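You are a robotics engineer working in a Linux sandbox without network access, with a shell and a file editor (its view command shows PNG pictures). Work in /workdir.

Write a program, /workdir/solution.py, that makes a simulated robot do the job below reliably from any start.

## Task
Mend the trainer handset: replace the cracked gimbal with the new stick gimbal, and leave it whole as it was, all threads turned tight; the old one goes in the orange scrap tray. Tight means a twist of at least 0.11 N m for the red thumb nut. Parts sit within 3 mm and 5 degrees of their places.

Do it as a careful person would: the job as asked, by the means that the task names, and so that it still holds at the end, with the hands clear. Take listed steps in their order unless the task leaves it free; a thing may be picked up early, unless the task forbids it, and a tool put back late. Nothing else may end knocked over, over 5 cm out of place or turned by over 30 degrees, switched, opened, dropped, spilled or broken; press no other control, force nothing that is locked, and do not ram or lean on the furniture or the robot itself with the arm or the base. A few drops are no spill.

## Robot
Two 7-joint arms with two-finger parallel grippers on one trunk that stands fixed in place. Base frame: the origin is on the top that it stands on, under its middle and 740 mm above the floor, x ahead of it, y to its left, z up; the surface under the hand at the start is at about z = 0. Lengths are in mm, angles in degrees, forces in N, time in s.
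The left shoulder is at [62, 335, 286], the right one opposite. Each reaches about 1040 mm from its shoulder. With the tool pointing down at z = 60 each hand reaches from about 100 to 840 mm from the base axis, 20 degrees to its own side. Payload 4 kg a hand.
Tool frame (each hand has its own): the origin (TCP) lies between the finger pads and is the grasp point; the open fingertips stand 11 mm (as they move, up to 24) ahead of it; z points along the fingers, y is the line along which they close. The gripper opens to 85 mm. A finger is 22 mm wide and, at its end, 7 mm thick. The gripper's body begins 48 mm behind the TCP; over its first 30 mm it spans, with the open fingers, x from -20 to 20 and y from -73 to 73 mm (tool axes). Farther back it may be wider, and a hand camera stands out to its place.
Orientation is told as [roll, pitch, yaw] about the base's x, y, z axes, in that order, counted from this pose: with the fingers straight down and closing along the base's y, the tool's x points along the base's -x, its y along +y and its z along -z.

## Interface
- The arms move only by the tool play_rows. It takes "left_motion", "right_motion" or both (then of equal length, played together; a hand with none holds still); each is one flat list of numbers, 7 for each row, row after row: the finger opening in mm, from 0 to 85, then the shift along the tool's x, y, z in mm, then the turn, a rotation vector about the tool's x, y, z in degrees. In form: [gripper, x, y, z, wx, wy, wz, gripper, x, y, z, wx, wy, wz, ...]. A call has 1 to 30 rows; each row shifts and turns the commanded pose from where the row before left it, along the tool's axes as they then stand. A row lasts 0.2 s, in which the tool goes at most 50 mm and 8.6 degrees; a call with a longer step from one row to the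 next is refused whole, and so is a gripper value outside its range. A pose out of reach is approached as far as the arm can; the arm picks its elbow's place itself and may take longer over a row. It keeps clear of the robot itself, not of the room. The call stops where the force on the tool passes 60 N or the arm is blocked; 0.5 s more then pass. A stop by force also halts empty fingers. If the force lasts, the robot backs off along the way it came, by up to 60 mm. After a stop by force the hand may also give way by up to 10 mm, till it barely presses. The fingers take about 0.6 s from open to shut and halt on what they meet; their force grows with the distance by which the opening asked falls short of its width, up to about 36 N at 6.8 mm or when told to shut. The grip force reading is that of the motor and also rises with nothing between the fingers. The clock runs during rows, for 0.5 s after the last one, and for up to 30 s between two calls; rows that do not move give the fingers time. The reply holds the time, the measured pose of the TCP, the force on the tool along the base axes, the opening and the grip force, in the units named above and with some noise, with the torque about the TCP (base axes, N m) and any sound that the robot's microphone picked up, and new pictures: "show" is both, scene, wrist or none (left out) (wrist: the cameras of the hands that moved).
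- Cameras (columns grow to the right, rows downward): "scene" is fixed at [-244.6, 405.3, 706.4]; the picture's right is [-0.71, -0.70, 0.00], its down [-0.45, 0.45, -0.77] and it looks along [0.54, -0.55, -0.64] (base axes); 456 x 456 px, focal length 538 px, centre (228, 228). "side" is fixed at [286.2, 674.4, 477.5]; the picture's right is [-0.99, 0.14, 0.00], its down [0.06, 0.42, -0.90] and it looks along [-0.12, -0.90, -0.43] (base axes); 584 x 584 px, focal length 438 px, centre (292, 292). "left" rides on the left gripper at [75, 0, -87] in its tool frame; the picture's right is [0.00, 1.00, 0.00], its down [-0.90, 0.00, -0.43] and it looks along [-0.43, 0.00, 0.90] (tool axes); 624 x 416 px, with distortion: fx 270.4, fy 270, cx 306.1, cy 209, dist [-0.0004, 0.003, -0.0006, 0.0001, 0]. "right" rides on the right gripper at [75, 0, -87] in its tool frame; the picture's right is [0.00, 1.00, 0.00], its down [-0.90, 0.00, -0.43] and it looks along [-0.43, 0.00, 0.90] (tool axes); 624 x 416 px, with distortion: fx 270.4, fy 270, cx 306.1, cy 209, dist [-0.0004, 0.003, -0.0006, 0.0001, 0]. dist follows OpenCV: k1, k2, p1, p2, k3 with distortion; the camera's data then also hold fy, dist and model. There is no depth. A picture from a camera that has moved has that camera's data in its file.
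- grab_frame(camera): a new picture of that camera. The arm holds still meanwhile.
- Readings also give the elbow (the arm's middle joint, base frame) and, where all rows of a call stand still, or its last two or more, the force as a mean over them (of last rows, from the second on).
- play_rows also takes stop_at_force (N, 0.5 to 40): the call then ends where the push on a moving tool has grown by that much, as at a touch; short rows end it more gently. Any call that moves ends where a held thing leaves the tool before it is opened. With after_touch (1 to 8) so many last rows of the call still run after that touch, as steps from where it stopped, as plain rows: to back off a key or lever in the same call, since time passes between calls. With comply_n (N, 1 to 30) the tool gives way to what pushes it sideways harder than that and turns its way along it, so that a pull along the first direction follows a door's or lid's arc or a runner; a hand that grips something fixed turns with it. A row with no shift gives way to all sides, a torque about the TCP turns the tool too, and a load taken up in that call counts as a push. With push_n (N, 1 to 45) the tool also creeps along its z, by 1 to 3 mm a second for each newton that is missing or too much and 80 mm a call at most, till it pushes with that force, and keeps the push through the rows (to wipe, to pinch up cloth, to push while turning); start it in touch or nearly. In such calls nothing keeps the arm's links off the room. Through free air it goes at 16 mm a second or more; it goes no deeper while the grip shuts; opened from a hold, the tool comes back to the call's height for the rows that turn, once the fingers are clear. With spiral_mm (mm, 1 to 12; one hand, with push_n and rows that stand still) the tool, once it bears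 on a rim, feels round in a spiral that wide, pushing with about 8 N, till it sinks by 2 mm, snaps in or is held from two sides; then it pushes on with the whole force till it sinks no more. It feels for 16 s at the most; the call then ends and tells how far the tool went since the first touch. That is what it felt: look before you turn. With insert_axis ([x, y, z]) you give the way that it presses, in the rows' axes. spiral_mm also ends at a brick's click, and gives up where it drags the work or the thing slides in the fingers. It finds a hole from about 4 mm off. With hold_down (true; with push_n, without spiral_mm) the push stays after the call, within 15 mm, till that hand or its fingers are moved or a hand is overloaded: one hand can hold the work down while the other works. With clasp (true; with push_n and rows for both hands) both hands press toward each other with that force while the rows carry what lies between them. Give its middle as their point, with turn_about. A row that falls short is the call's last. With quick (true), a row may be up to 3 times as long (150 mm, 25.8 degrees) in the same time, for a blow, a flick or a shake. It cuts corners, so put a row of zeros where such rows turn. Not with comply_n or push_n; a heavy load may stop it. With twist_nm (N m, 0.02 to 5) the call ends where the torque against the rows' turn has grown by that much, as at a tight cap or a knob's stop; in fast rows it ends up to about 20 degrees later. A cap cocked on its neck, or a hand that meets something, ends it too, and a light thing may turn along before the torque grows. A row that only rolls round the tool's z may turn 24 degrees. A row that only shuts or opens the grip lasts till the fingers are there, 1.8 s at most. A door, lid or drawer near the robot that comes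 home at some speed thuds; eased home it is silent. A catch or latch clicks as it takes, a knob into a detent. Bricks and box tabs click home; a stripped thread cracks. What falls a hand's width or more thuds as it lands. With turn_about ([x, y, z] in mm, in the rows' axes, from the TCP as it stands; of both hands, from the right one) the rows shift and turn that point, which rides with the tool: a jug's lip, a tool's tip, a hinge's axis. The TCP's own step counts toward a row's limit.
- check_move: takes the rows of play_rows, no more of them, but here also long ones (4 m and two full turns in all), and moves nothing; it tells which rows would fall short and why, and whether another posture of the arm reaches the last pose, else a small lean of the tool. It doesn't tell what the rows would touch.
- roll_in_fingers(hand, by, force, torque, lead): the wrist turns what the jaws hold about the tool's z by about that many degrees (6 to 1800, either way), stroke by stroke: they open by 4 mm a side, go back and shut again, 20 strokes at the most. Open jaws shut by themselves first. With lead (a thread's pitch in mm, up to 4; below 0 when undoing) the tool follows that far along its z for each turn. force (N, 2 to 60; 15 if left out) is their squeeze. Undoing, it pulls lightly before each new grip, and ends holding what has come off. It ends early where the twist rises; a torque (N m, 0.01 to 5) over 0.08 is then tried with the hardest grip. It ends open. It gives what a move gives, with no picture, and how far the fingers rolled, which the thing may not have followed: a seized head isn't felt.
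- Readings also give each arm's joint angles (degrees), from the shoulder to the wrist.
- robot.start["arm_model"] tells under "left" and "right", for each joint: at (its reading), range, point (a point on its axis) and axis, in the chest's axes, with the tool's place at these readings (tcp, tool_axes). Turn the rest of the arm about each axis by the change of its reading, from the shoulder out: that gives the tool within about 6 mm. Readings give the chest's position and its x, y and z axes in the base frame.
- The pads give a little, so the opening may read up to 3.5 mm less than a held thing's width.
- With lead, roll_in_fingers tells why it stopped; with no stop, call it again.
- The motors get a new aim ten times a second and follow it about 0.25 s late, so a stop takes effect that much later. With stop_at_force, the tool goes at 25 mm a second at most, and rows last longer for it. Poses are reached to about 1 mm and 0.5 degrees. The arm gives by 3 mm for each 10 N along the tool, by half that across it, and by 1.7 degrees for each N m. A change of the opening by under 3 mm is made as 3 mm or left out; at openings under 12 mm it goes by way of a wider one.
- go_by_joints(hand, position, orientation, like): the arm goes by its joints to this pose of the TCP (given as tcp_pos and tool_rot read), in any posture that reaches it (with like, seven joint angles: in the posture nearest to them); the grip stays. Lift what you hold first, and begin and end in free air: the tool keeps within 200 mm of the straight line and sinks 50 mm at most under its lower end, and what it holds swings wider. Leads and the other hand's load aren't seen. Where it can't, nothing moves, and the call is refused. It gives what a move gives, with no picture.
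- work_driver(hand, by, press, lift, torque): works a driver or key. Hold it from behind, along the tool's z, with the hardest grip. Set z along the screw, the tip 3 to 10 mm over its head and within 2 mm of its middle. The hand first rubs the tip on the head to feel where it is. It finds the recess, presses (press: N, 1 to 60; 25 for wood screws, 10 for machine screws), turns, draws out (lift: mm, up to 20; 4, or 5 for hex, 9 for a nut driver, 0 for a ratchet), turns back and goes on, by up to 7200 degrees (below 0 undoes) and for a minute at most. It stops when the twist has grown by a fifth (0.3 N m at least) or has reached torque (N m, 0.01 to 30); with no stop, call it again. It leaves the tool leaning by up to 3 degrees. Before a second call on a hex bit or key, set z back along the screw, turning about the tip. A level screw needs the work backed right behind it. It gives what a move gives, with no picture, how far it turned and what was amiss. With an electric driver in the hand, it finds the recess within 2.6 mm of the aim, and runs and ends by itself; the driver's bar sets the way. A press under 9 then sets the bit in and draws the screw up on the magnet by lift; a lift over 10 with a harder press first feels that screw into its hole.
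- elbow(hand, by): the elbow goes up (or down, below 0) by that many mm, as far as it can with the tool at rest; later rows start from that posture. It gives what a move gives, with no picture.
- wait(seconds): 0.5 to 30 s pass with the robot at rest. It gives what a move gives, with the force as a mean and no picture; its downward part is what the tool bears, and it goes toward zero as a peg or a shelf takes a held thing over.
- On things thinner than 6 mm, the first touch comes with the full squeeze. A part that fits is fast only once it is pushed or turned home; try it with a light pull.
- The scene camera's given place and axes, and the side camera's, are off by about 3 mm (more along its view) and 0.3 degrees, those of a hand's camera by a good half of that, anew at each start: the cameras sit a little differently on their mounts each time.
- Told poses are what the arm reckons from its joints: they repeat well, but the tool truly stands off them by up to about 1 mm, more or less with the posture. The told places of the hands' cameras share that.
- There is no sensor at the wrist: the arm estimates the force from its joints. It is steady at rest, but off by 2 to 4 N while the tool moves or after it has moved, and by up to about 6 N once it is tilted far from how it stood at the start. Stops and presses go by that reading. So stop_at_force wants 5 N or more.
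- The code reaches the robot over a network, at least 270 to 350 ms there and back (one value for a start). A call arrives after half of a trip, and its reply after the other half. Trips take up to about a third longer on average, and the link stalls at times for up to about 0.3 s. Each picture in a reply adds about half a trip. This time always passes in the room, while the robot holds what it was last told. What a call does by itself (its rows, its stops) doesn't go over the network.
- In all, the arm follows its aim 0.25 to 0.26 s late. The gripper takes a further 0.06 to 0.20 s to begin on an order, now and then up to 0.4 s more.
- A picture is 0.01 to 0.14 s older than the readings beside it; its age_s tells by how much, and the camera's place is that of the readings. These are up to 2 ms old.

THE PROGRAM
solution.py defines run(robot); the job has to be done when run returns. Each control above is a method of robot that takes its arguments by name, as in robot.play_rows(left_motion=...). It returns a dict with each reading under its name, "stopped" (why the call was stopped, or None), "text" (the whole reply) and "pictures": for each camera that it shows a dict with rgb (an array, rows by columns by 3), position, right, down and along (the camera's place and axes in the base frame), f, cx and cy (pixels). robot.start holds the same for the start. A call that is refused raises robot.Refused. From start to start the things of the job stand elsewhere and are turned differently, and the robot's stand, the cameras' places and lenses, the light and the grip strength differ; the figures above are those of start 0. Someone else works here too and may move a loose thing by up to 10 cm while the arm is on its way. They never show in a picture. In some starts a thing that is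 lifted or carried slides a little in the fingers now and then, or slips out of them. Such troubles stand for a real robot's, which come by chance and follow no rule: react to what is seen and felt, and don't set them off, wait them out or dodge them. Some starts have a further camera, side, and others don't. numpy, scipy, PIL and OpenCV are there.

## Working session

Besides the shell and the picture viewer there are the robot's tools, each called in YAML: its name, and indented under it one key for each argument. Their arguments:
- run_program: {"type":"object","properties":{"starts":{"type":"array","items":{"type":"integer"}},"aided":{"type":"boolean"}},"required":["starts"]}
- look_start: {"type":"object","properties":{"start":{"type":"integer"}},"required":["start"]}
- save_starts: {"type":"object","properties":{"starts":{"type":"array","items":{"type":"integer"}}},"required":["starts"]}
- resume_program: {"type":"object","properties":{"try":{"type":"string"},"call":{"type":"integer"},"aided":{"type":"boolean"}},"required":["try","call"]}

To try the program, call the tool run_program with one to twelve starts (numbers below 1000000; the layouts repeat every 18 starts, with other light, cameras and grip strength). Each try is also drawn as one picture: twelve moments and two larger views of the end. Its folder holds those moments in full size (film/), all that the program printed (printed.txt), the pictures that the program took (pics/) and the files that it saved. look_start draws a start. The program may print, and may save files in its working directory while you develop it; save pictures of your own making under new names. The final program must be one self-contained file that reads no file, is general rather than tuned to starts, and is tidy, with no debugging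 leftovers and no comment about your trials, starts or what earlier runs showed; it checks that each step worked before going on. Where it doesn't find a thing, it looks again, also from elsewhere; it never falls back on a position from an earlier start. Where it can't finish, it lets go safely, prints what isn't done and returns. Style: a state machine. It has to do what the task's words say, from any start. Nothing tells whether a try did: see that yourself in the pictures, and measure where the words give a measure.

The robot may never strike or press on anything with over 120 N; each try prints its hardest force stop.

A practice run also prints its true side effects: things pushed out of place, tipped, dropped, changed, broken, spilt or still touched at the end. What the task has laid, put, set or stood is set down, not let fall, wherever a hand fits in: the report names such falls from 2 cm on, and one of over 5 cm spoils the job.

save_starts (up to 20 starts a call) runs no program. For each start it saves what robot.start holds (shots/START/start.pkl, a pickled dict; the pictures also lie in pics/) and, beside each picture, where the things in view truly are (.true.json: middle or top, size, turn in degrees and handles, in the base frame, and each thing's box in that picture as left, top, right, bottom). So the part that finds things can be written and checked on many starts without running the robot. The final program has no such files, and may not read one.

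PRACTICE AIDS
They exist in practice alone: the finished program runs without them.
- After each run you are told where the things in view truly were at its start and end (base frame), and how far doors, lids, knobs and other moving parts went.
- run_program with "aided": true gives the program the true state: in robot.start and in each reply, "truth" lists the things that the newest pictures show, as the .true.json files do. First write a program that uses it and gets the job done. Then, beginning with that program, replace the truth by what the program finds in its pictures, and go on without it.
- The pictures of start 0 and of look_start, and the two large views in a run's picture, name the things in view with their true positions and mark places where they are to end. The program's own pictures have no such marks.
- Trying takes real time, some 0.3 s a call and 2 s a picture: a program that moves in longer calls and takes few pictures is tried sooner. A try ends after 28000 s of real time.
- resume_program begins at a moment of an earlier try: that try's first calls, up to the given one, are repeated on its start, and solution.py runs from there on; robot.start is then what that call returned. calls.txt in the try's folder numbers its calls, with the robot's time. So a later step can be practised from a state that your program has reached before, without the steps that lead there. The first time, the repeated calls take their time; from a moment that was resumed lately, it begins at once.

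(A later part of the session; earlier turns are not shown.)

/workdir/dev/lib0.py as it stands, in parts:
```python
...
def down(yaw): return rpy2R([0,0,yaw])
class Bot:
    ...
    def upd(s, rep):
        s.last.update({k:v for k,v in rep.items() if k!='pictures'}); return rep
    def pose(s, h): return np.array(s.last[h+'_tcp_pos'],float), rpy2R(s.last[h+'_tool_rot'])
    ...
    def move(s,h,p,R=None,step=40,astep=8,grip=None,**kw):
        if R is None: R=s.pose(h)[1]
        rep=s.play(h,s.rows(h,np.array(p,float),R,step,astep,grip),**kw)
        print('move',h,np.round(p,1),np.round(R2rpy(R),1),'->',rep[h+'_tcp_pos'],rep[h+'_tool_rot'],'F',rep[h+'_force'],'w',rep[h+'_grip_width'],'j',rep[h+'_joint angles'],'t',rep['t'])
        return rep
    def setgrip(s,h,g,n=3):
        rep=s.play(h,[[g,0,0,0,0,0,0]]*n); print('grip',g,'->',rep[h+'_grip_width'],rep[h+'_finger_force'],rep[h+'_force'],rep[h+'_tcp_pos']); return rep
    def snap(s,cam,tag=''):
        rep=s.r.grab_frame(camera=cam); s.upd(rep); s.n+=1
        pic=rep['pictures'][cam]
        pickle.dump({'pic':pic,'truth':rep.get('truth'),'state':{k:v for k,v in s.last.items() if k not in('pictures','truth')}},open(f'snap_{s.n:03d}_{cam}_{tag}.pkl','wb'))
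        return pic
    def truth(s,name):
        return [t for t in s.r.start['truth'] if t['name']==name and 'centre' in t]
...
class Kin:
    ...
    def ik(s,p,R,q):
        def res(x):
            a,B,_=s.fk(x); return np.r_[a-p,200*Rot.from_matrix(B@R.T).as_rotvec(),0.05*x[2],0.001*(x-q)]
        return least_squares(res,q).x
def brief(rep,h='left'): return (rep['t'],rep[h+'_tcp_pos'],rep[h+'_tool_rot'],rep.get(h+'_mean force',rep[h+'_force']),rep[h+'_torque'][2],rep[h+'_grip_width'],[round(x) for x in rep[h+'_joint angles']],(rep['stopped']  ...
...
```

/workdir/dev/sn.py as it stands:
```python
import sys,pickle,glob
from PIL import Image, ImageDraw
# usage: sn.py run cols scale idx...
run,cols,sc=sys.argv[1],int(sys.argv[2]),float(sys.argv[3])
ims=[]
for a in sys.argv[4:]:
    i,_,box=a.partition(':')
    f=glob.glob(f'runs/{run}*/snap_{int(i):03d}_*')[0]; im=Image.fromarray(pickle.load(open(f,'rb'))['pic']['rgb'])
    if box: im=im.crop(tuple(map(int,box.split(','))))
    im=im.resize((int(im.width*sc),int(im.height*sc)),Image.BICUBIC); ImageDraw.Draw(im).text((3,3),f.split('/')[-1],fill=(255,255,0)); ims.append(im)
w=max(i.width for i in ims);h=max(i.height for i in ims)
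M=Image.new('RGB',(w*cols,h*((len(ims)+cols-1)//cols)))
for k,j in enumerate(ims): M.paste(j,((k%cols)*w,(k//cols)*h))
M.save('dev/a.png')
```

run_program:
  starts: [1,3,12]
  aided: true

```text
start 1: the program ran to its end; ended at 28 s after 18 calls; force stops 0; side effects: trainer gimbal r is still touched; picture: runs/009_start1/film.png
truly, at the start (base frame, mm): blue handset body middle [207.0, -27.0, 27.0], turned -91.0 degrees; stick gimbal middle [194.0, 20.0, 40.0], turned -91.0 degrees; stick gimbal middle [342.0, 103.0, 26.0], turned -85.0 degrees; handset faceplate middle [193.0, -27.0, 48.0], turned -91.0 degrees; red thumb nut middle [142.0, -26.0, 48.0], turned -91.0 degrees; red thumb nut middle [244.0, -27.0, 48.0], turned -91.0 degrees; cracked gimbal middle [193.0, -74.0, 40.0], turned -91.0 degrees; orange scrap tray top [221.0, -295.0, 4.0], turned 52.0 degrees; leaflet middle [594.0, -93.0, 133.0], turned -97.0 degrees; orange scrap tray middle [221.0, -295.0, 15.0], turned -128.0 degrees
truly, at the end (base frame, mm): blue handset body middle [207.0, -27.0, 27.0], turned -91.0 degrees; stick gimbal middle [194.0, 20.0, 40.0], turned -91.0 degrees; stick gimbal middle [349.0, -54.0, 298.0], turned -2.0 degrees; handset faceplate middle [193.0, -27.0, 48.0], turned -91.0 degrees; red thumb nut middle [142.0, -26.0, 48.0], turned -91.0 degrees; red thumb nut middle [244.0, -27.0, 48.0], turned -91.0 degrees; cracked gimbal middle [193.0, -74.0, 40.0], turned -91.0 degrees; orange scrap tray top [221.0, -295.0, 4.0], turned 52.0 degrees; leaflet middle [594.0, -93.0, 133.0], turned -97.0 degrees; orange scrap tray middle [221.0, -295.0, 15.0], turned -128.0 degrees
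gimbal {'name': 'stick gimbal', 'centre': [342.0, 103.0, 26.0], 'size': [48.0, 48.0, 52.0], 'yaw': -85.0, 'tilt': 0, 'foot_top_z': [0.0, 52.0]}
move left [400 100 330] [0.  0.  0.1] -> [399.4, 100.6, 330.2] [0.0, -0.1, 0.1] F [0.4, -1.0, 0.6] w 85.0 j [8.9, 16.8, -33.9, 85.5, 9.4, 80.5, 136.7] t 1.7
move left [342. 103. 200.] [ 0.  0. 95.] -> [342.2, 103.3, 200.3] [0.4, 0.0, 95.2] F [-0.1, -0.9, 0.8] w 85.0 j [24.3, 16.0, -17.6, 110.2, 5.5, 55.0, 40.4] t 4.9
move left [342. 103.  70.] [ 0.4  0.  95.2] -> [342.2, 102.7, 69.9] [0.5, -0.1, 95.1] F [0.0, -0.8, -0.3] w 65.1 j [28.4, 30.6, -13.5, 120.1, 12.6, 31.1, 33.9] t 6.5
move left [342. 103.  30.] [ 0.5 -0.1 95.1] -> [342.3, 103.0, 29.8] [0.5, 0.0, 95.1] F [-0.3, 0.3, 0.8] w 65.1 j [30.5, 36.0, -10.7, 121.7, 15.0, 23.8, 31.9] t 8.1
grip 0 -> 47.9 30.3 [-0.2, 0.4, 0.5] [342.5, 102.9, 30.3]
move left [342. 103. 200.] [ 0.4  0.  95.1] -> [341.1, 102.6, 199.4] [0.4, 0.0, 95.1] F [0.4, -0.4, -1.0] w 47.9 j [23.1, 16.1, -19.3, 110.3, 6.1, 54.8, 39.7] t 11.7
move left [350  50 330] [ 0.4  0.  95.1] -> [349.1, 49.5, 330.9] [0.3, 0.0, 95.0] F [-0.9, 0.1, -0.7] w 47.9 j [27.5, 14.3, -21.2, 86.6, 4.9, 80.2, 35.9] t 13.3
[ 0.         -0.98480775 -0.17364818]
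move left [350 -50 300] [-0. 80. 90.] -> [350.5, -49.5, 299.5] [-0.7, 80.1, 89.5] F [-5.0, 0.4, 0.8] w 47.9 j [-2.5, 31.6, -22.2, 132.9, -100.5, 64.9, 165.3] t 16.7
move right [ 350 -220  330] [  0. -55.  90.] -> [349.3, -220.1, 330.4] [-0.3, -55.1, 90.3] F [-2.3, -1.1, 0.7] w 85.0 j [22.1, 14.6, 59.5, 119.1, -50.9, 98.3, -34.8] t 21.1
move left [350.3 -49.4 299.6] [ 74.6  49.1 168.3] -> [350.8, -49.3, 299.2] [74.5, 49.4, 168.2] F [-3.7, 0.7, 1.9] w 47.9 j [-3.9, 31.9, -24.0, 132.7, -100.2, 63.8, 125.6] t 23.6
move right [ 350 -220  330] [  0. -55.  90.] -> [350.2, -219.7, 329.2] [-0.1, -55.1, 90.1] F [-1.0, 0.2, 0.1] w 85.0 j [22.0, 15.0, 59.4, 119.0, -51.1, 98.3, -34.7] t 25.6
move left [349.9 -49.6 299.1] [ 79.8  10.2 178.3] -> [349.9, -49.5, 299.0] [79.9, 10.1, 178.1] F [-2.9, 1.4, 2.2] w 47.9 j [-5.3, 32.5, -26.0, 132.7, -100.2, 62.8, 85.8] t 27.9
39.029335498809814

start 3: the program ran to its end; ended at 6 s after 22 calls; force stops 0; side effects: none; picture: runs/009_start3/film.png
truly, at the start (base frame, mm): blue handset body middle [204.0, 162.0, 27.0], turned -110.0 degrees; stick gimbal middle [207.0, 211.0, 40.0], turned -110.0 degrees; stick gimbal middle [148.0, 345.0, 26.0], turned 12.0 degrees; handset faceplate middle [191.0, 167.0, 48.0], turned -110.0 degrees; red thumb nut middle [143.0, 184.0, 48.0], turned -110.0 degrees; red thumb nut middle [239.0, 149.0, 48.0], turned -110.0 degrees; cracked gimbal middle [175.0, 122.0, 40.0], turned -110.0 degrees; orange scrap tray top [187.0, -194.0, 4.0], turned 111.0 degrees; leaflet middle [531.0, 208.0, 133.0], turned -97.0 degrees; orange scrap tray middle [187.0, -194.0, 15.0], turned -69.0 degrees
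truly, at the end (base frame, mm): blue handset body middle [204.0, 162.0, 27.0], turned -110.0 degrees; stick gimbal middle [207.0, 211.0, 40.0], turned -110.0 degrees; stick gimbal middle [148.0, 345.0, 26.0], turned 12.0 degrees; handset faceplate middle [191.0, 167.0, 48.0], turned -110.0 degrees; red thumb nut middle [143.0, 184.0, 48.0], turned -110.0 degrees; red thumb nut middle [239.0, 149.0, 48.0], turned -110.0 degrees; cracked gimbal middle [175.0, 122.0, 40.0], turned -110.0 degrees; orange scrap tray top [187.0, -194.0, 4.0], turned 111.0 degrees; leaflet middle [531.0, 208.0, 133.0], turned -97.0 degrees; orange scrap tray middle [187.0, -194.0, 15.0], turned -69.0 degrees
 by [16.0, 25.0, -4.0] degrees about the base axes)
right 12 -10 666 short: row 1 (row 1: the arm would meet the other arm; short by 113.0 mm and 4.0 degrees; no clear posture reaches the last pose from here)
right 102 -10 629 short: row 1 (row 1: the arm would meet the robot's body; short by 74.0 mm and 17.0 degrees; no clear posture reaches the last pose from here)
right 192 10 666 short: row 1 (row 1: the arm would meet the other arm; short by 83.0 mm and 31.0 degrees; no clear posture reaches the last pose from here)
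right 192 -10 703 short: row 1 (row 1: the arm would meet the robot's body; short by 19.0 mm and 7.0 degrees; no clear posture reaches the last pose from here; it does with the tool turned by [8.0, 13.0, -2.0] degrees about the base axes)
right 282 10 629 short: row 1 (row 1: the arm would meet the robot's body; short by 51.0 mm and 9.0 degrees; no clear posture reaches the last pose from here)
right 12 20 726 short: row 1 (row 1: the arm would meet the robot's body; short by 49.0 mm and 2.0 degrees; no clear posture reaches the last pose from here; it does with the tool turned by [15.0, 25.0, -7.0] degrees about the base axes)
right 12 -20 653 short: row 1 (row 1: the arm would meet the other arm; short by 128.0 mm and 7.0 degrees; no clear posture reaches the last pose from here)
right 102 -20 578 short: row 1 (row 1: the arm would meet the robot's body; short by 65.0 mm and 15.0 degrees; no clear posture reaches the last pose from here)
right 192 20 653 short: row 1 (row 1: the arm would meet the robot's body; short by 98.0 mm and 36.0 degrees; no clear posture reaches the last pose from here)
right 192 -20 726 every row is in reach
right 282 20 578 short: row 1 (row 1: the arm would meet the robot's body; short by 39.0 mm and 7.0 degrees; no clear posture reaches the last pose from here)
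right 12 -30 645 short: row 1 (row 1: the arm would meet the robot's body; short by 138.0 mm and 9.0 degrees; no clear posture reaches the last pose from here)
right 102 -30 530 short: row 1 (row 1: the arm would meet the robot's body; short by 55.0 mm and 13.0 degrees; no clear posture reaches the last pose from here)
right 192 30 645 short: row 1 (row 1: the arm would meet the robot's body; short by 105.0 mm and 39.0 degrees; no clear posture reaches the last pose from here)
right 282 30 530 short: row 1 (row 1: the arm would meet the robot's body; short by 35.0 mm and 6.0 degrees; no clear posture reaches the last pose from here)
19.009512662887573

start 12: the program ran to its end; ended at 6 s after 18 calls; force stops 0; side effects: none; picture: runs/009_start12/film.png
truly, at the start (base frame, mm): blue handset body middle [289.0, 145.0, 27.0], turned -102.0 degrees; stick gimbal middle [286.0, 194.0, 40.0], turned -102.0 degrees; stick gimbal middle [166.0, 389.0, 26.0], turned 142.0 degrees; handset faceplate middle [276.0, 148.0, 48.0], turned -102.0 degrees; red thumb nut middle [226.0, 159.0, 48.0], turned -102.0 degrees; red thumb nut middle [326.0, 137.0, 48.0], turned -102.0 degrees; cracked gimbal middle [266.0, 102.0, 40.0], turned -102.0 degrees; orange scrap tray top [151.0, -130.0, 4.0], turned 97.0 degrees; leaflet middle [549.0, -20.0, 133.0], turned -103.0 degrees; orange scrap tray middle [151.0, -130.0, 15.0], turned -83.0 degrees
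truly, at the end (base frame, mm): blue handset body middle [289.0, 145.0, 27.0], turned -102.0 degrees; stick gimbal middle [286.0, 194.0, 40.0], turned -102.0 degrees; stick gimbal middle [166.0, 389.0, 26.0], turned 142.0 degrees; handset faceplate middle [276.0, 148.0, 48.0], turned -102.0 degrees; red thumb nut middle [226.0, 159.0, 48.0], turned -102.0 degrees; red thumb nut middle [326.0, 137.0, 48.0], turned -102.0 degrees; cracked gimbal middle [266.0, 102.0, 40.0], turned -102.0 degrees; orange scrap tray top [151.0, -130.0, 4.0], turned 97.0 degrees; leaflet middle [549.0, -20.0, 133.0], turned -103.0 degrees; orange scrap tray middle [151.0, -130.0, 15.0], turned -83.0 degrees
2.0 mm and 7.0 degrees; no clear posture reaches the last pose from here; it does with the tool turned by [18.0, 24.0, 0.0] degrees about the base axes)
right 142 -10 702 short: row 1 (row 1: joint 7 at its end (1 is at the shoulder); short by 126.0 mm and 35.0 degrees; no clear posture reaches the last pose from here; it does with the tool turned by [9.0, 12.0, 0.0] degrees about the base axes)
right 232 10 680 short: row 1 (row 1: the arm would meet the robot's body; short by 76.0 mm and 19.0 degrees; no clear posture reaches the last pose from here; it does with the tool turned by [9.0, 12.0, 3.0] degrees about the base axes)
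right 322 10 702 short: row 1 (row 1: the arm would meet the robot's body; short by 3.0 mm and 0.0 degrees; no clear posture reaches the last pose from here; it does with the tool turned by [9.0, 12.0, 0.0] degrees about the base axes)
right 412 -10 680 short: row 1 (row 1: the arm would meet the robot's body; short by 86.0 mm and 9.0 degrees; no clear posture reaches the last pose from here; it does with the tool turned by [18.0, 23.0, 5.0] degrees about the base axes)
right 142 -20 679 short: row 1 (row 1: joint 7 at its end (1 is at the shoulder); short by 120.0 mm and 35.0 degrees; another posture of the arm reaches the last pose)
right 232 20 633 short: row 1 (row 1: the arm would meet the robot's body; short by 84.0 mm and 22.0 degrees; no clear posture reaches the last pose from here; it does with the tool turned by [-2.0, 14.0, 4.0] degrees about the base axes)
right 322 20 679 every row is in reach
right 412 -20 633 short: row 1 (row 1: the arm would meet the other arm; short by 84.0 mm and 10.0 degrees; no clear posture reaches the last pose from here; it does with the tool turned by [-4.0, 29.0, 7.0] degrees about the base axes)
right 142 -30 662 short: row 1 (row 1: joint 7 at its end (1 is at the shoulder); short by 116.0 mm and 34.0 degrees; another posture of the arm reaches the last pose)
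right 232 30 591 short: row 1 (row 1: the arm would meet the robot's body; short by 87.0 mm and 22.0 degrees; no clear posture reaches the last pose from here; it does with the tool turned by [-5.0, 28.0, 11.0] degrees about the base axes)
right 322 30 662 every row is in reach
right 412 -30 591 short: row 1 (row 1: the arm would meet the robot's body; short by 90.0 mm and 11.0 degrees; no clear posture reaches the last pose from here; it does with the tool turned by [-5.0, 28.0, 11.0] degrees about the base axes)
14.1825270652771
```

```bash
cd /workdir; ls runs; ls -l --time-style=full-iso runs/*start{1,3,12}/printed.txt
```

```text
002_start0
003_start0
004_start0
005_start0
006_start2
007_start0
008_start0
009_start1
009_start12
009_start3
-rw-r--r-- 1 agent agent 2100 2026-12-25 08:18:45.072412532 +0000 runs/009_start1/printed.txt
-rw-r--r-- 1 agent agent 3520 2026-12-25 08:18:20.182536893 +0000 runs/009_start12/printed.txt
-rw-r--r-- 1 agent agent 3607 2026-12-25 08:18:25.070537044 +0000 runs/009_start3/printed.txt
```

```bash
cd /workdir; python3 dev/sn.py 009_start1/ 2 2 3:160,20,460,260 6:160,20,460,260 2>&1; for s in 3 12; do echo == $s; grep -E "^left" runs/009_start$s/printed.txt | sed 's/short: row 1 (row 1: //; s/no clear posture reaches the last pose from here/NO/; s/degrees about the base axes)//'| cut -c1-170; grep -E "^right [0-9]+ 0" runs/009_start$s/printed.txt | sed 's/short: row 1 (row 1: //; s/no clear posture reaches the last pose from here/NO/'| cut -c1-190; done
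```

```text
Traceback (most recent call last):
  File "/workdir/dev/sn.py", line 8, in <module>
    f=glob.glob(f'runs/{run}*/snap_{int(i):03d}_*')[0]; im=Image.fromarray(pickle.load(open(f,'rb'))['pic']['rgb'])
      ~~~~~~~~~~~~~~~~~~~~~~~~~~~~~~~~~~~~~~~~~~~~~^^^
IndexError: list index out of range
== 3
left 12 30 252 every row is in reach
left 192 -30 252 every row is in reach
right 12 0 683 the arm would meet the other arm; short by 90.0 mm and 2.0 degrees; NO)
right 102 0 683 the arm would meet the other arm; short by 94.0 mm and 21.0 degrees; NO)
right 192 0 683 the arm would meet the other arm; short by 98.0 mm and 37.0 degrees; NO; it does with the tool turned by [16.0, 25.0, 0.0] degrees about the base axes)
right 282 0 683 the arm would meet the other arm; short by 110.0 mm and 19.0 degrees; NO)
== 12
left 232 -30 278 every row is in reach
left 412 30 278 every row is in reach
right 142 0 729 joint 7 at its end (1 is at the shoulder); short by 135.0 mm and 38.0 degrees; NO; it does with the tool turned by [18.0, 24.0, 0.0] degrees about the base axes)
right 232 0 729 the arm would meet the other arm; short by 33.0 mm and 9.0 degrees; NO; it does with the tool turned by [15.0, 2.0, 0.0] degrees about the base axes)
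right 322 0 729 the arm would meet the robot's body; short by 73.0 mm and 6.0 degrees; NO; it does with the tool turned by [18.0, 24.0, 0.0] degrees about the base axes)
right 412 0 729 the arm would meet the robot's body; short by 72.0 mm and 7.0 degrees; NO; it does with the tool turned by [18.0, 24.0, 0.0] degrees about the base axes)
```

View /workdir/dev/a.png

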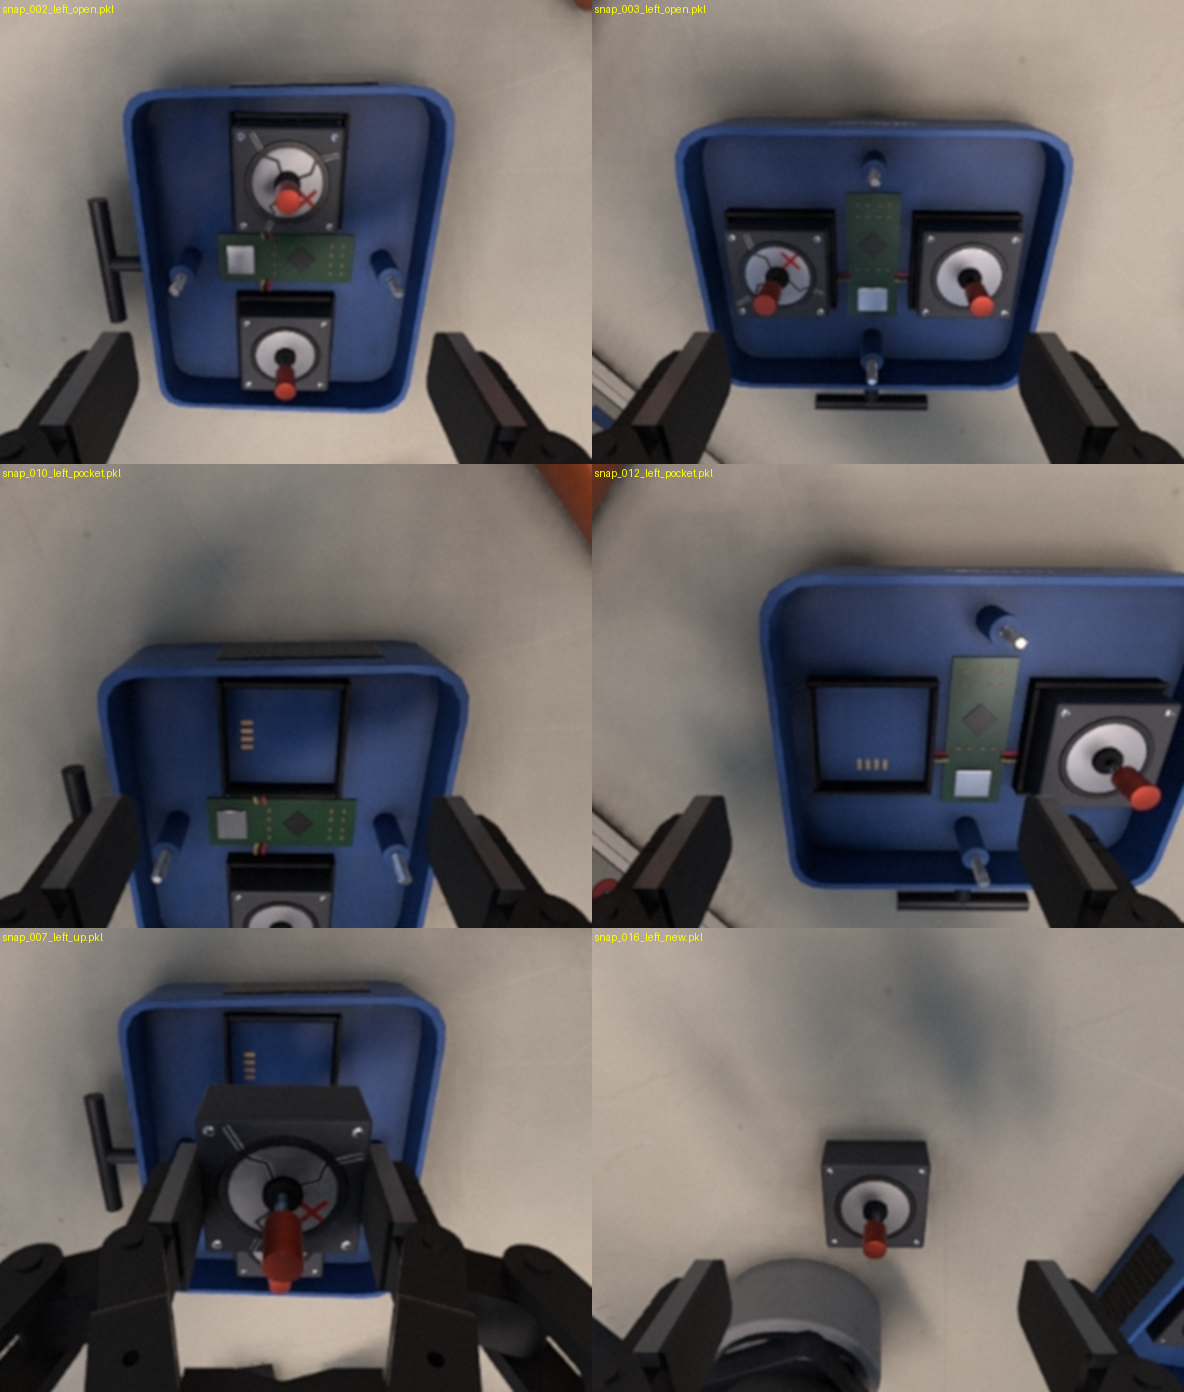

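```bash
cd /workdir; sed -i "s#f=glob.glob(f'runs/{run}\*/snap#f=glob.glob(f'runs/{run}{\"\" if \"start\" in run else \"*\"}/snap#" dev/sn.py; python3 dev/sn.py 009_start1 2 1.6 3:160,20,460,260 6:160,20,460,260
```

```text
(no output)
```

View /workdir/dev/a.png

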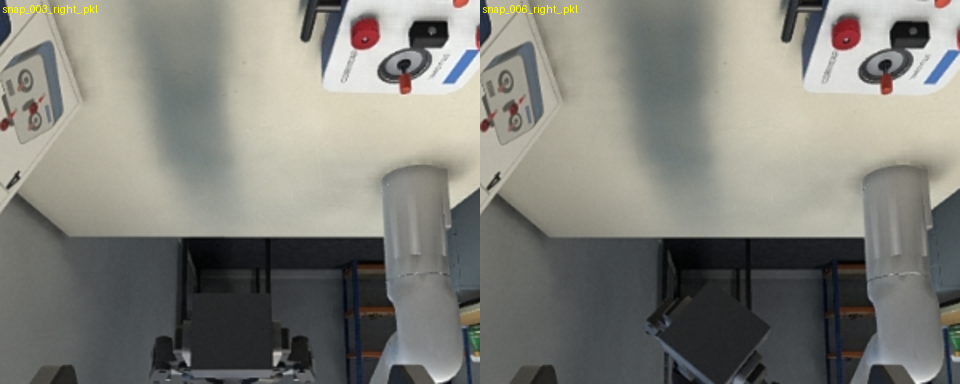

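```bash
cd /workdir; cat >> dev/lib0.py <<'E'
def canon(k,h,p,yaw):
    az=np.degrees(np.arctan2(p[1]-k.pt[0][1],p[0]-k.pt[0][0])); sg=-1 if h=='left' else 1
    tw=(yaw-az)%360-180
    return k.ik(np.array(p,float),down(yaw),np.array([sg*az,35,0,100,0,45,sg*tw]))
def goj(b,k,h,p,yaw):
    q=canon(k,h,p,yaw); rep=b.upd(b.r.go_by_joints(hand=h,position=[float(x) for x in p],orientation=[0,0,float((yaw+180)%360-180)],like=[float(x) for x in q])); print('goj',brief(rep,h)); return rep
def azim(k,p): return np.degrees(np.arctan2(p[1]-k.pt[0][1],p[0]-k.pt[0][0]))
def extra(rep): return {k:v for k,v in rep.items() if k not in ('text','truth','pictures','t') and not k.startswith(('left','right','chest'))}
E
cat > dev/e8.py <<'E'
import time
Z=[0,0,0,0,0,0]
def run(robot):
    b=Bot(robot); h='left'; k=Kin(robot.start,h)
    body=b.truth('blue handset body')[0]['centre']; exp={289:'A',315:'B',290:'C',283:'D',265:'E',226:'F'}[int(body[0])]
    print('EXP',exp)
    nut=max(b.truth('red thumb nut'),key=lambda t:t['centre'][0])['centre']; x,y=nut[:2]
    def tr(tag=''):
        b.snap(h,tag); n=min([t for t in b.last['truth'] if 'nut' in t['name']],key=lambda t:np.hypot(t['centre'][0]-x,t['centre'][1]-y)); bd=[t for t in b.last['truth'] if 'body' in t['name']][0]
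        print('   TRUE',tag,'nut',n['centre'],'tilt',n['tilt'],'rel',(n['yaw']-bd['yaw']+180)%360-180,'body',bd['centre'],bd['yaw']); return n['centre']
    def play(tag,rows,**kw):
        rep=b.play(h,rows,**kw); print(tag,brief(rep)[:6],extra(rep)); return rep
    def avg(tag,g,n=12,a=0):
        v=[]
        for i in range(n):
            rep=b.play(h,[[g,0,0,0.15*(-1)**i,0,0,a]]); v.append(rep[h+'_torque'][2])
        print('   AVG',tag,round(np.mean(v),3),'sd',round(np.std(v),3),v)
    p,R=b.pose('right'); b.move('right',[p[0],p[1],350]); b.move('right',[330,-420,350])
    p,R=b.pose(h); b.move(h,[p[0],p[1],350])
    yaw=azim(k,nut)+180
    goj(b,k,h,[x,y,350],yaw); b.move(h,[x,y,90],down(yaw),grip=32); b.move(h,[x,y,67.5],down(yaw),step=6)
    print(robot.check_move(left_motion=[32,0,0,0,0,0,300]))
    tr('start')
    if exp in 'ABC':
        if exp=='B': avg('free',32)
        b.setgrip(h,0,1); play('loosen',[[0,0,0,0,0,0,-6]]*10); tr('loose')
    if exp=='A':
        for tq in (0.12,0.2,0.3):
            rep=b.upd(robot.roll_in_fingers(hand=h,by=120,lead=1.0,torque=tq)); print('roll',tq,brief(rep)[:6],extra(rep)); tr()
    if exp=='B':
        for tw in (0.08,0.08,0.12,0.12,0.2,0.3):
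            play(f'tw{tw}',[[0,0,0,0,0,0,3]]*(25 if tw<0.1 else 8),twist_nm=tw); tr()
        avg('slip',0,12,0.5); tr()
    if exp=='C':
        play('run',[[0,0,0,0,0,0,6]]*9); tr()
        for pn in (5,10,20,30,40):
            play(f'push{pn}',[[0,*Z]]*3+[[0,0,0,0,0,0,2]]*10,push_n=pn); tr()
    if exp in 'DEF':
        for s in range(8):
            play('back',[[32,*Z]]+[[32,0,0,0,0,0,12]]*(12 if s==0 else 25)) 
            p,R=b.pose(h); b.move(h,[x,y,67.5+s*0.83],R)
            play('undo',[[0,*Z]]+[[0,0,0,-12/360,0,0,-12]]*25); c=tr(); x,y=c[:2]
        p,R=b.pose(h); b.move(h,p+[0,0,14],R,step=2); c=tr('off')
        pl=[t for t in b.last['truth'] if 'plate' in t['name']][0]
        p0,R=b.pose(h)
        offs={'D':[(0,0),(1,0),(2,0),(3,0)],'E':[(0,0),(0,1),(0,2),(0,3)],'F':[(0,0)]}[exp]
        for o in offs:
            b.move(h,p0+[*o,0],R); b.snap(h,'over')
            play(f'down{o}',[[0,0,0,0.7,0,0,0]]*26,stop_at_force=5); tr()
            if exp!='F': b.move(h,p0+[*o,0],R,step=3)
        if exp=='F':
            play('start',[[0,0,0,0,0,0,10]]*30,push_n=4); tr()
            play('pull',[[0,0,0,-0.7,0,0,0]]*3+[[0,*Z]]*2); tr()
            play('ret',[[0,0,0,0.7,0,0,0]]*3)
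            for s in range(8):
                play('back',[[32,*Z]]+[[32,0,0,0,0,0,-12]]*25)
                rep=play('on',[[0,*Z]]+[[0,0,0,12/360,0,0,12]]*25,twist_nm=0.12); tr()
E
cat dev/lib0.py dev/e8.py > solution.py
```

```text
(no output)
```

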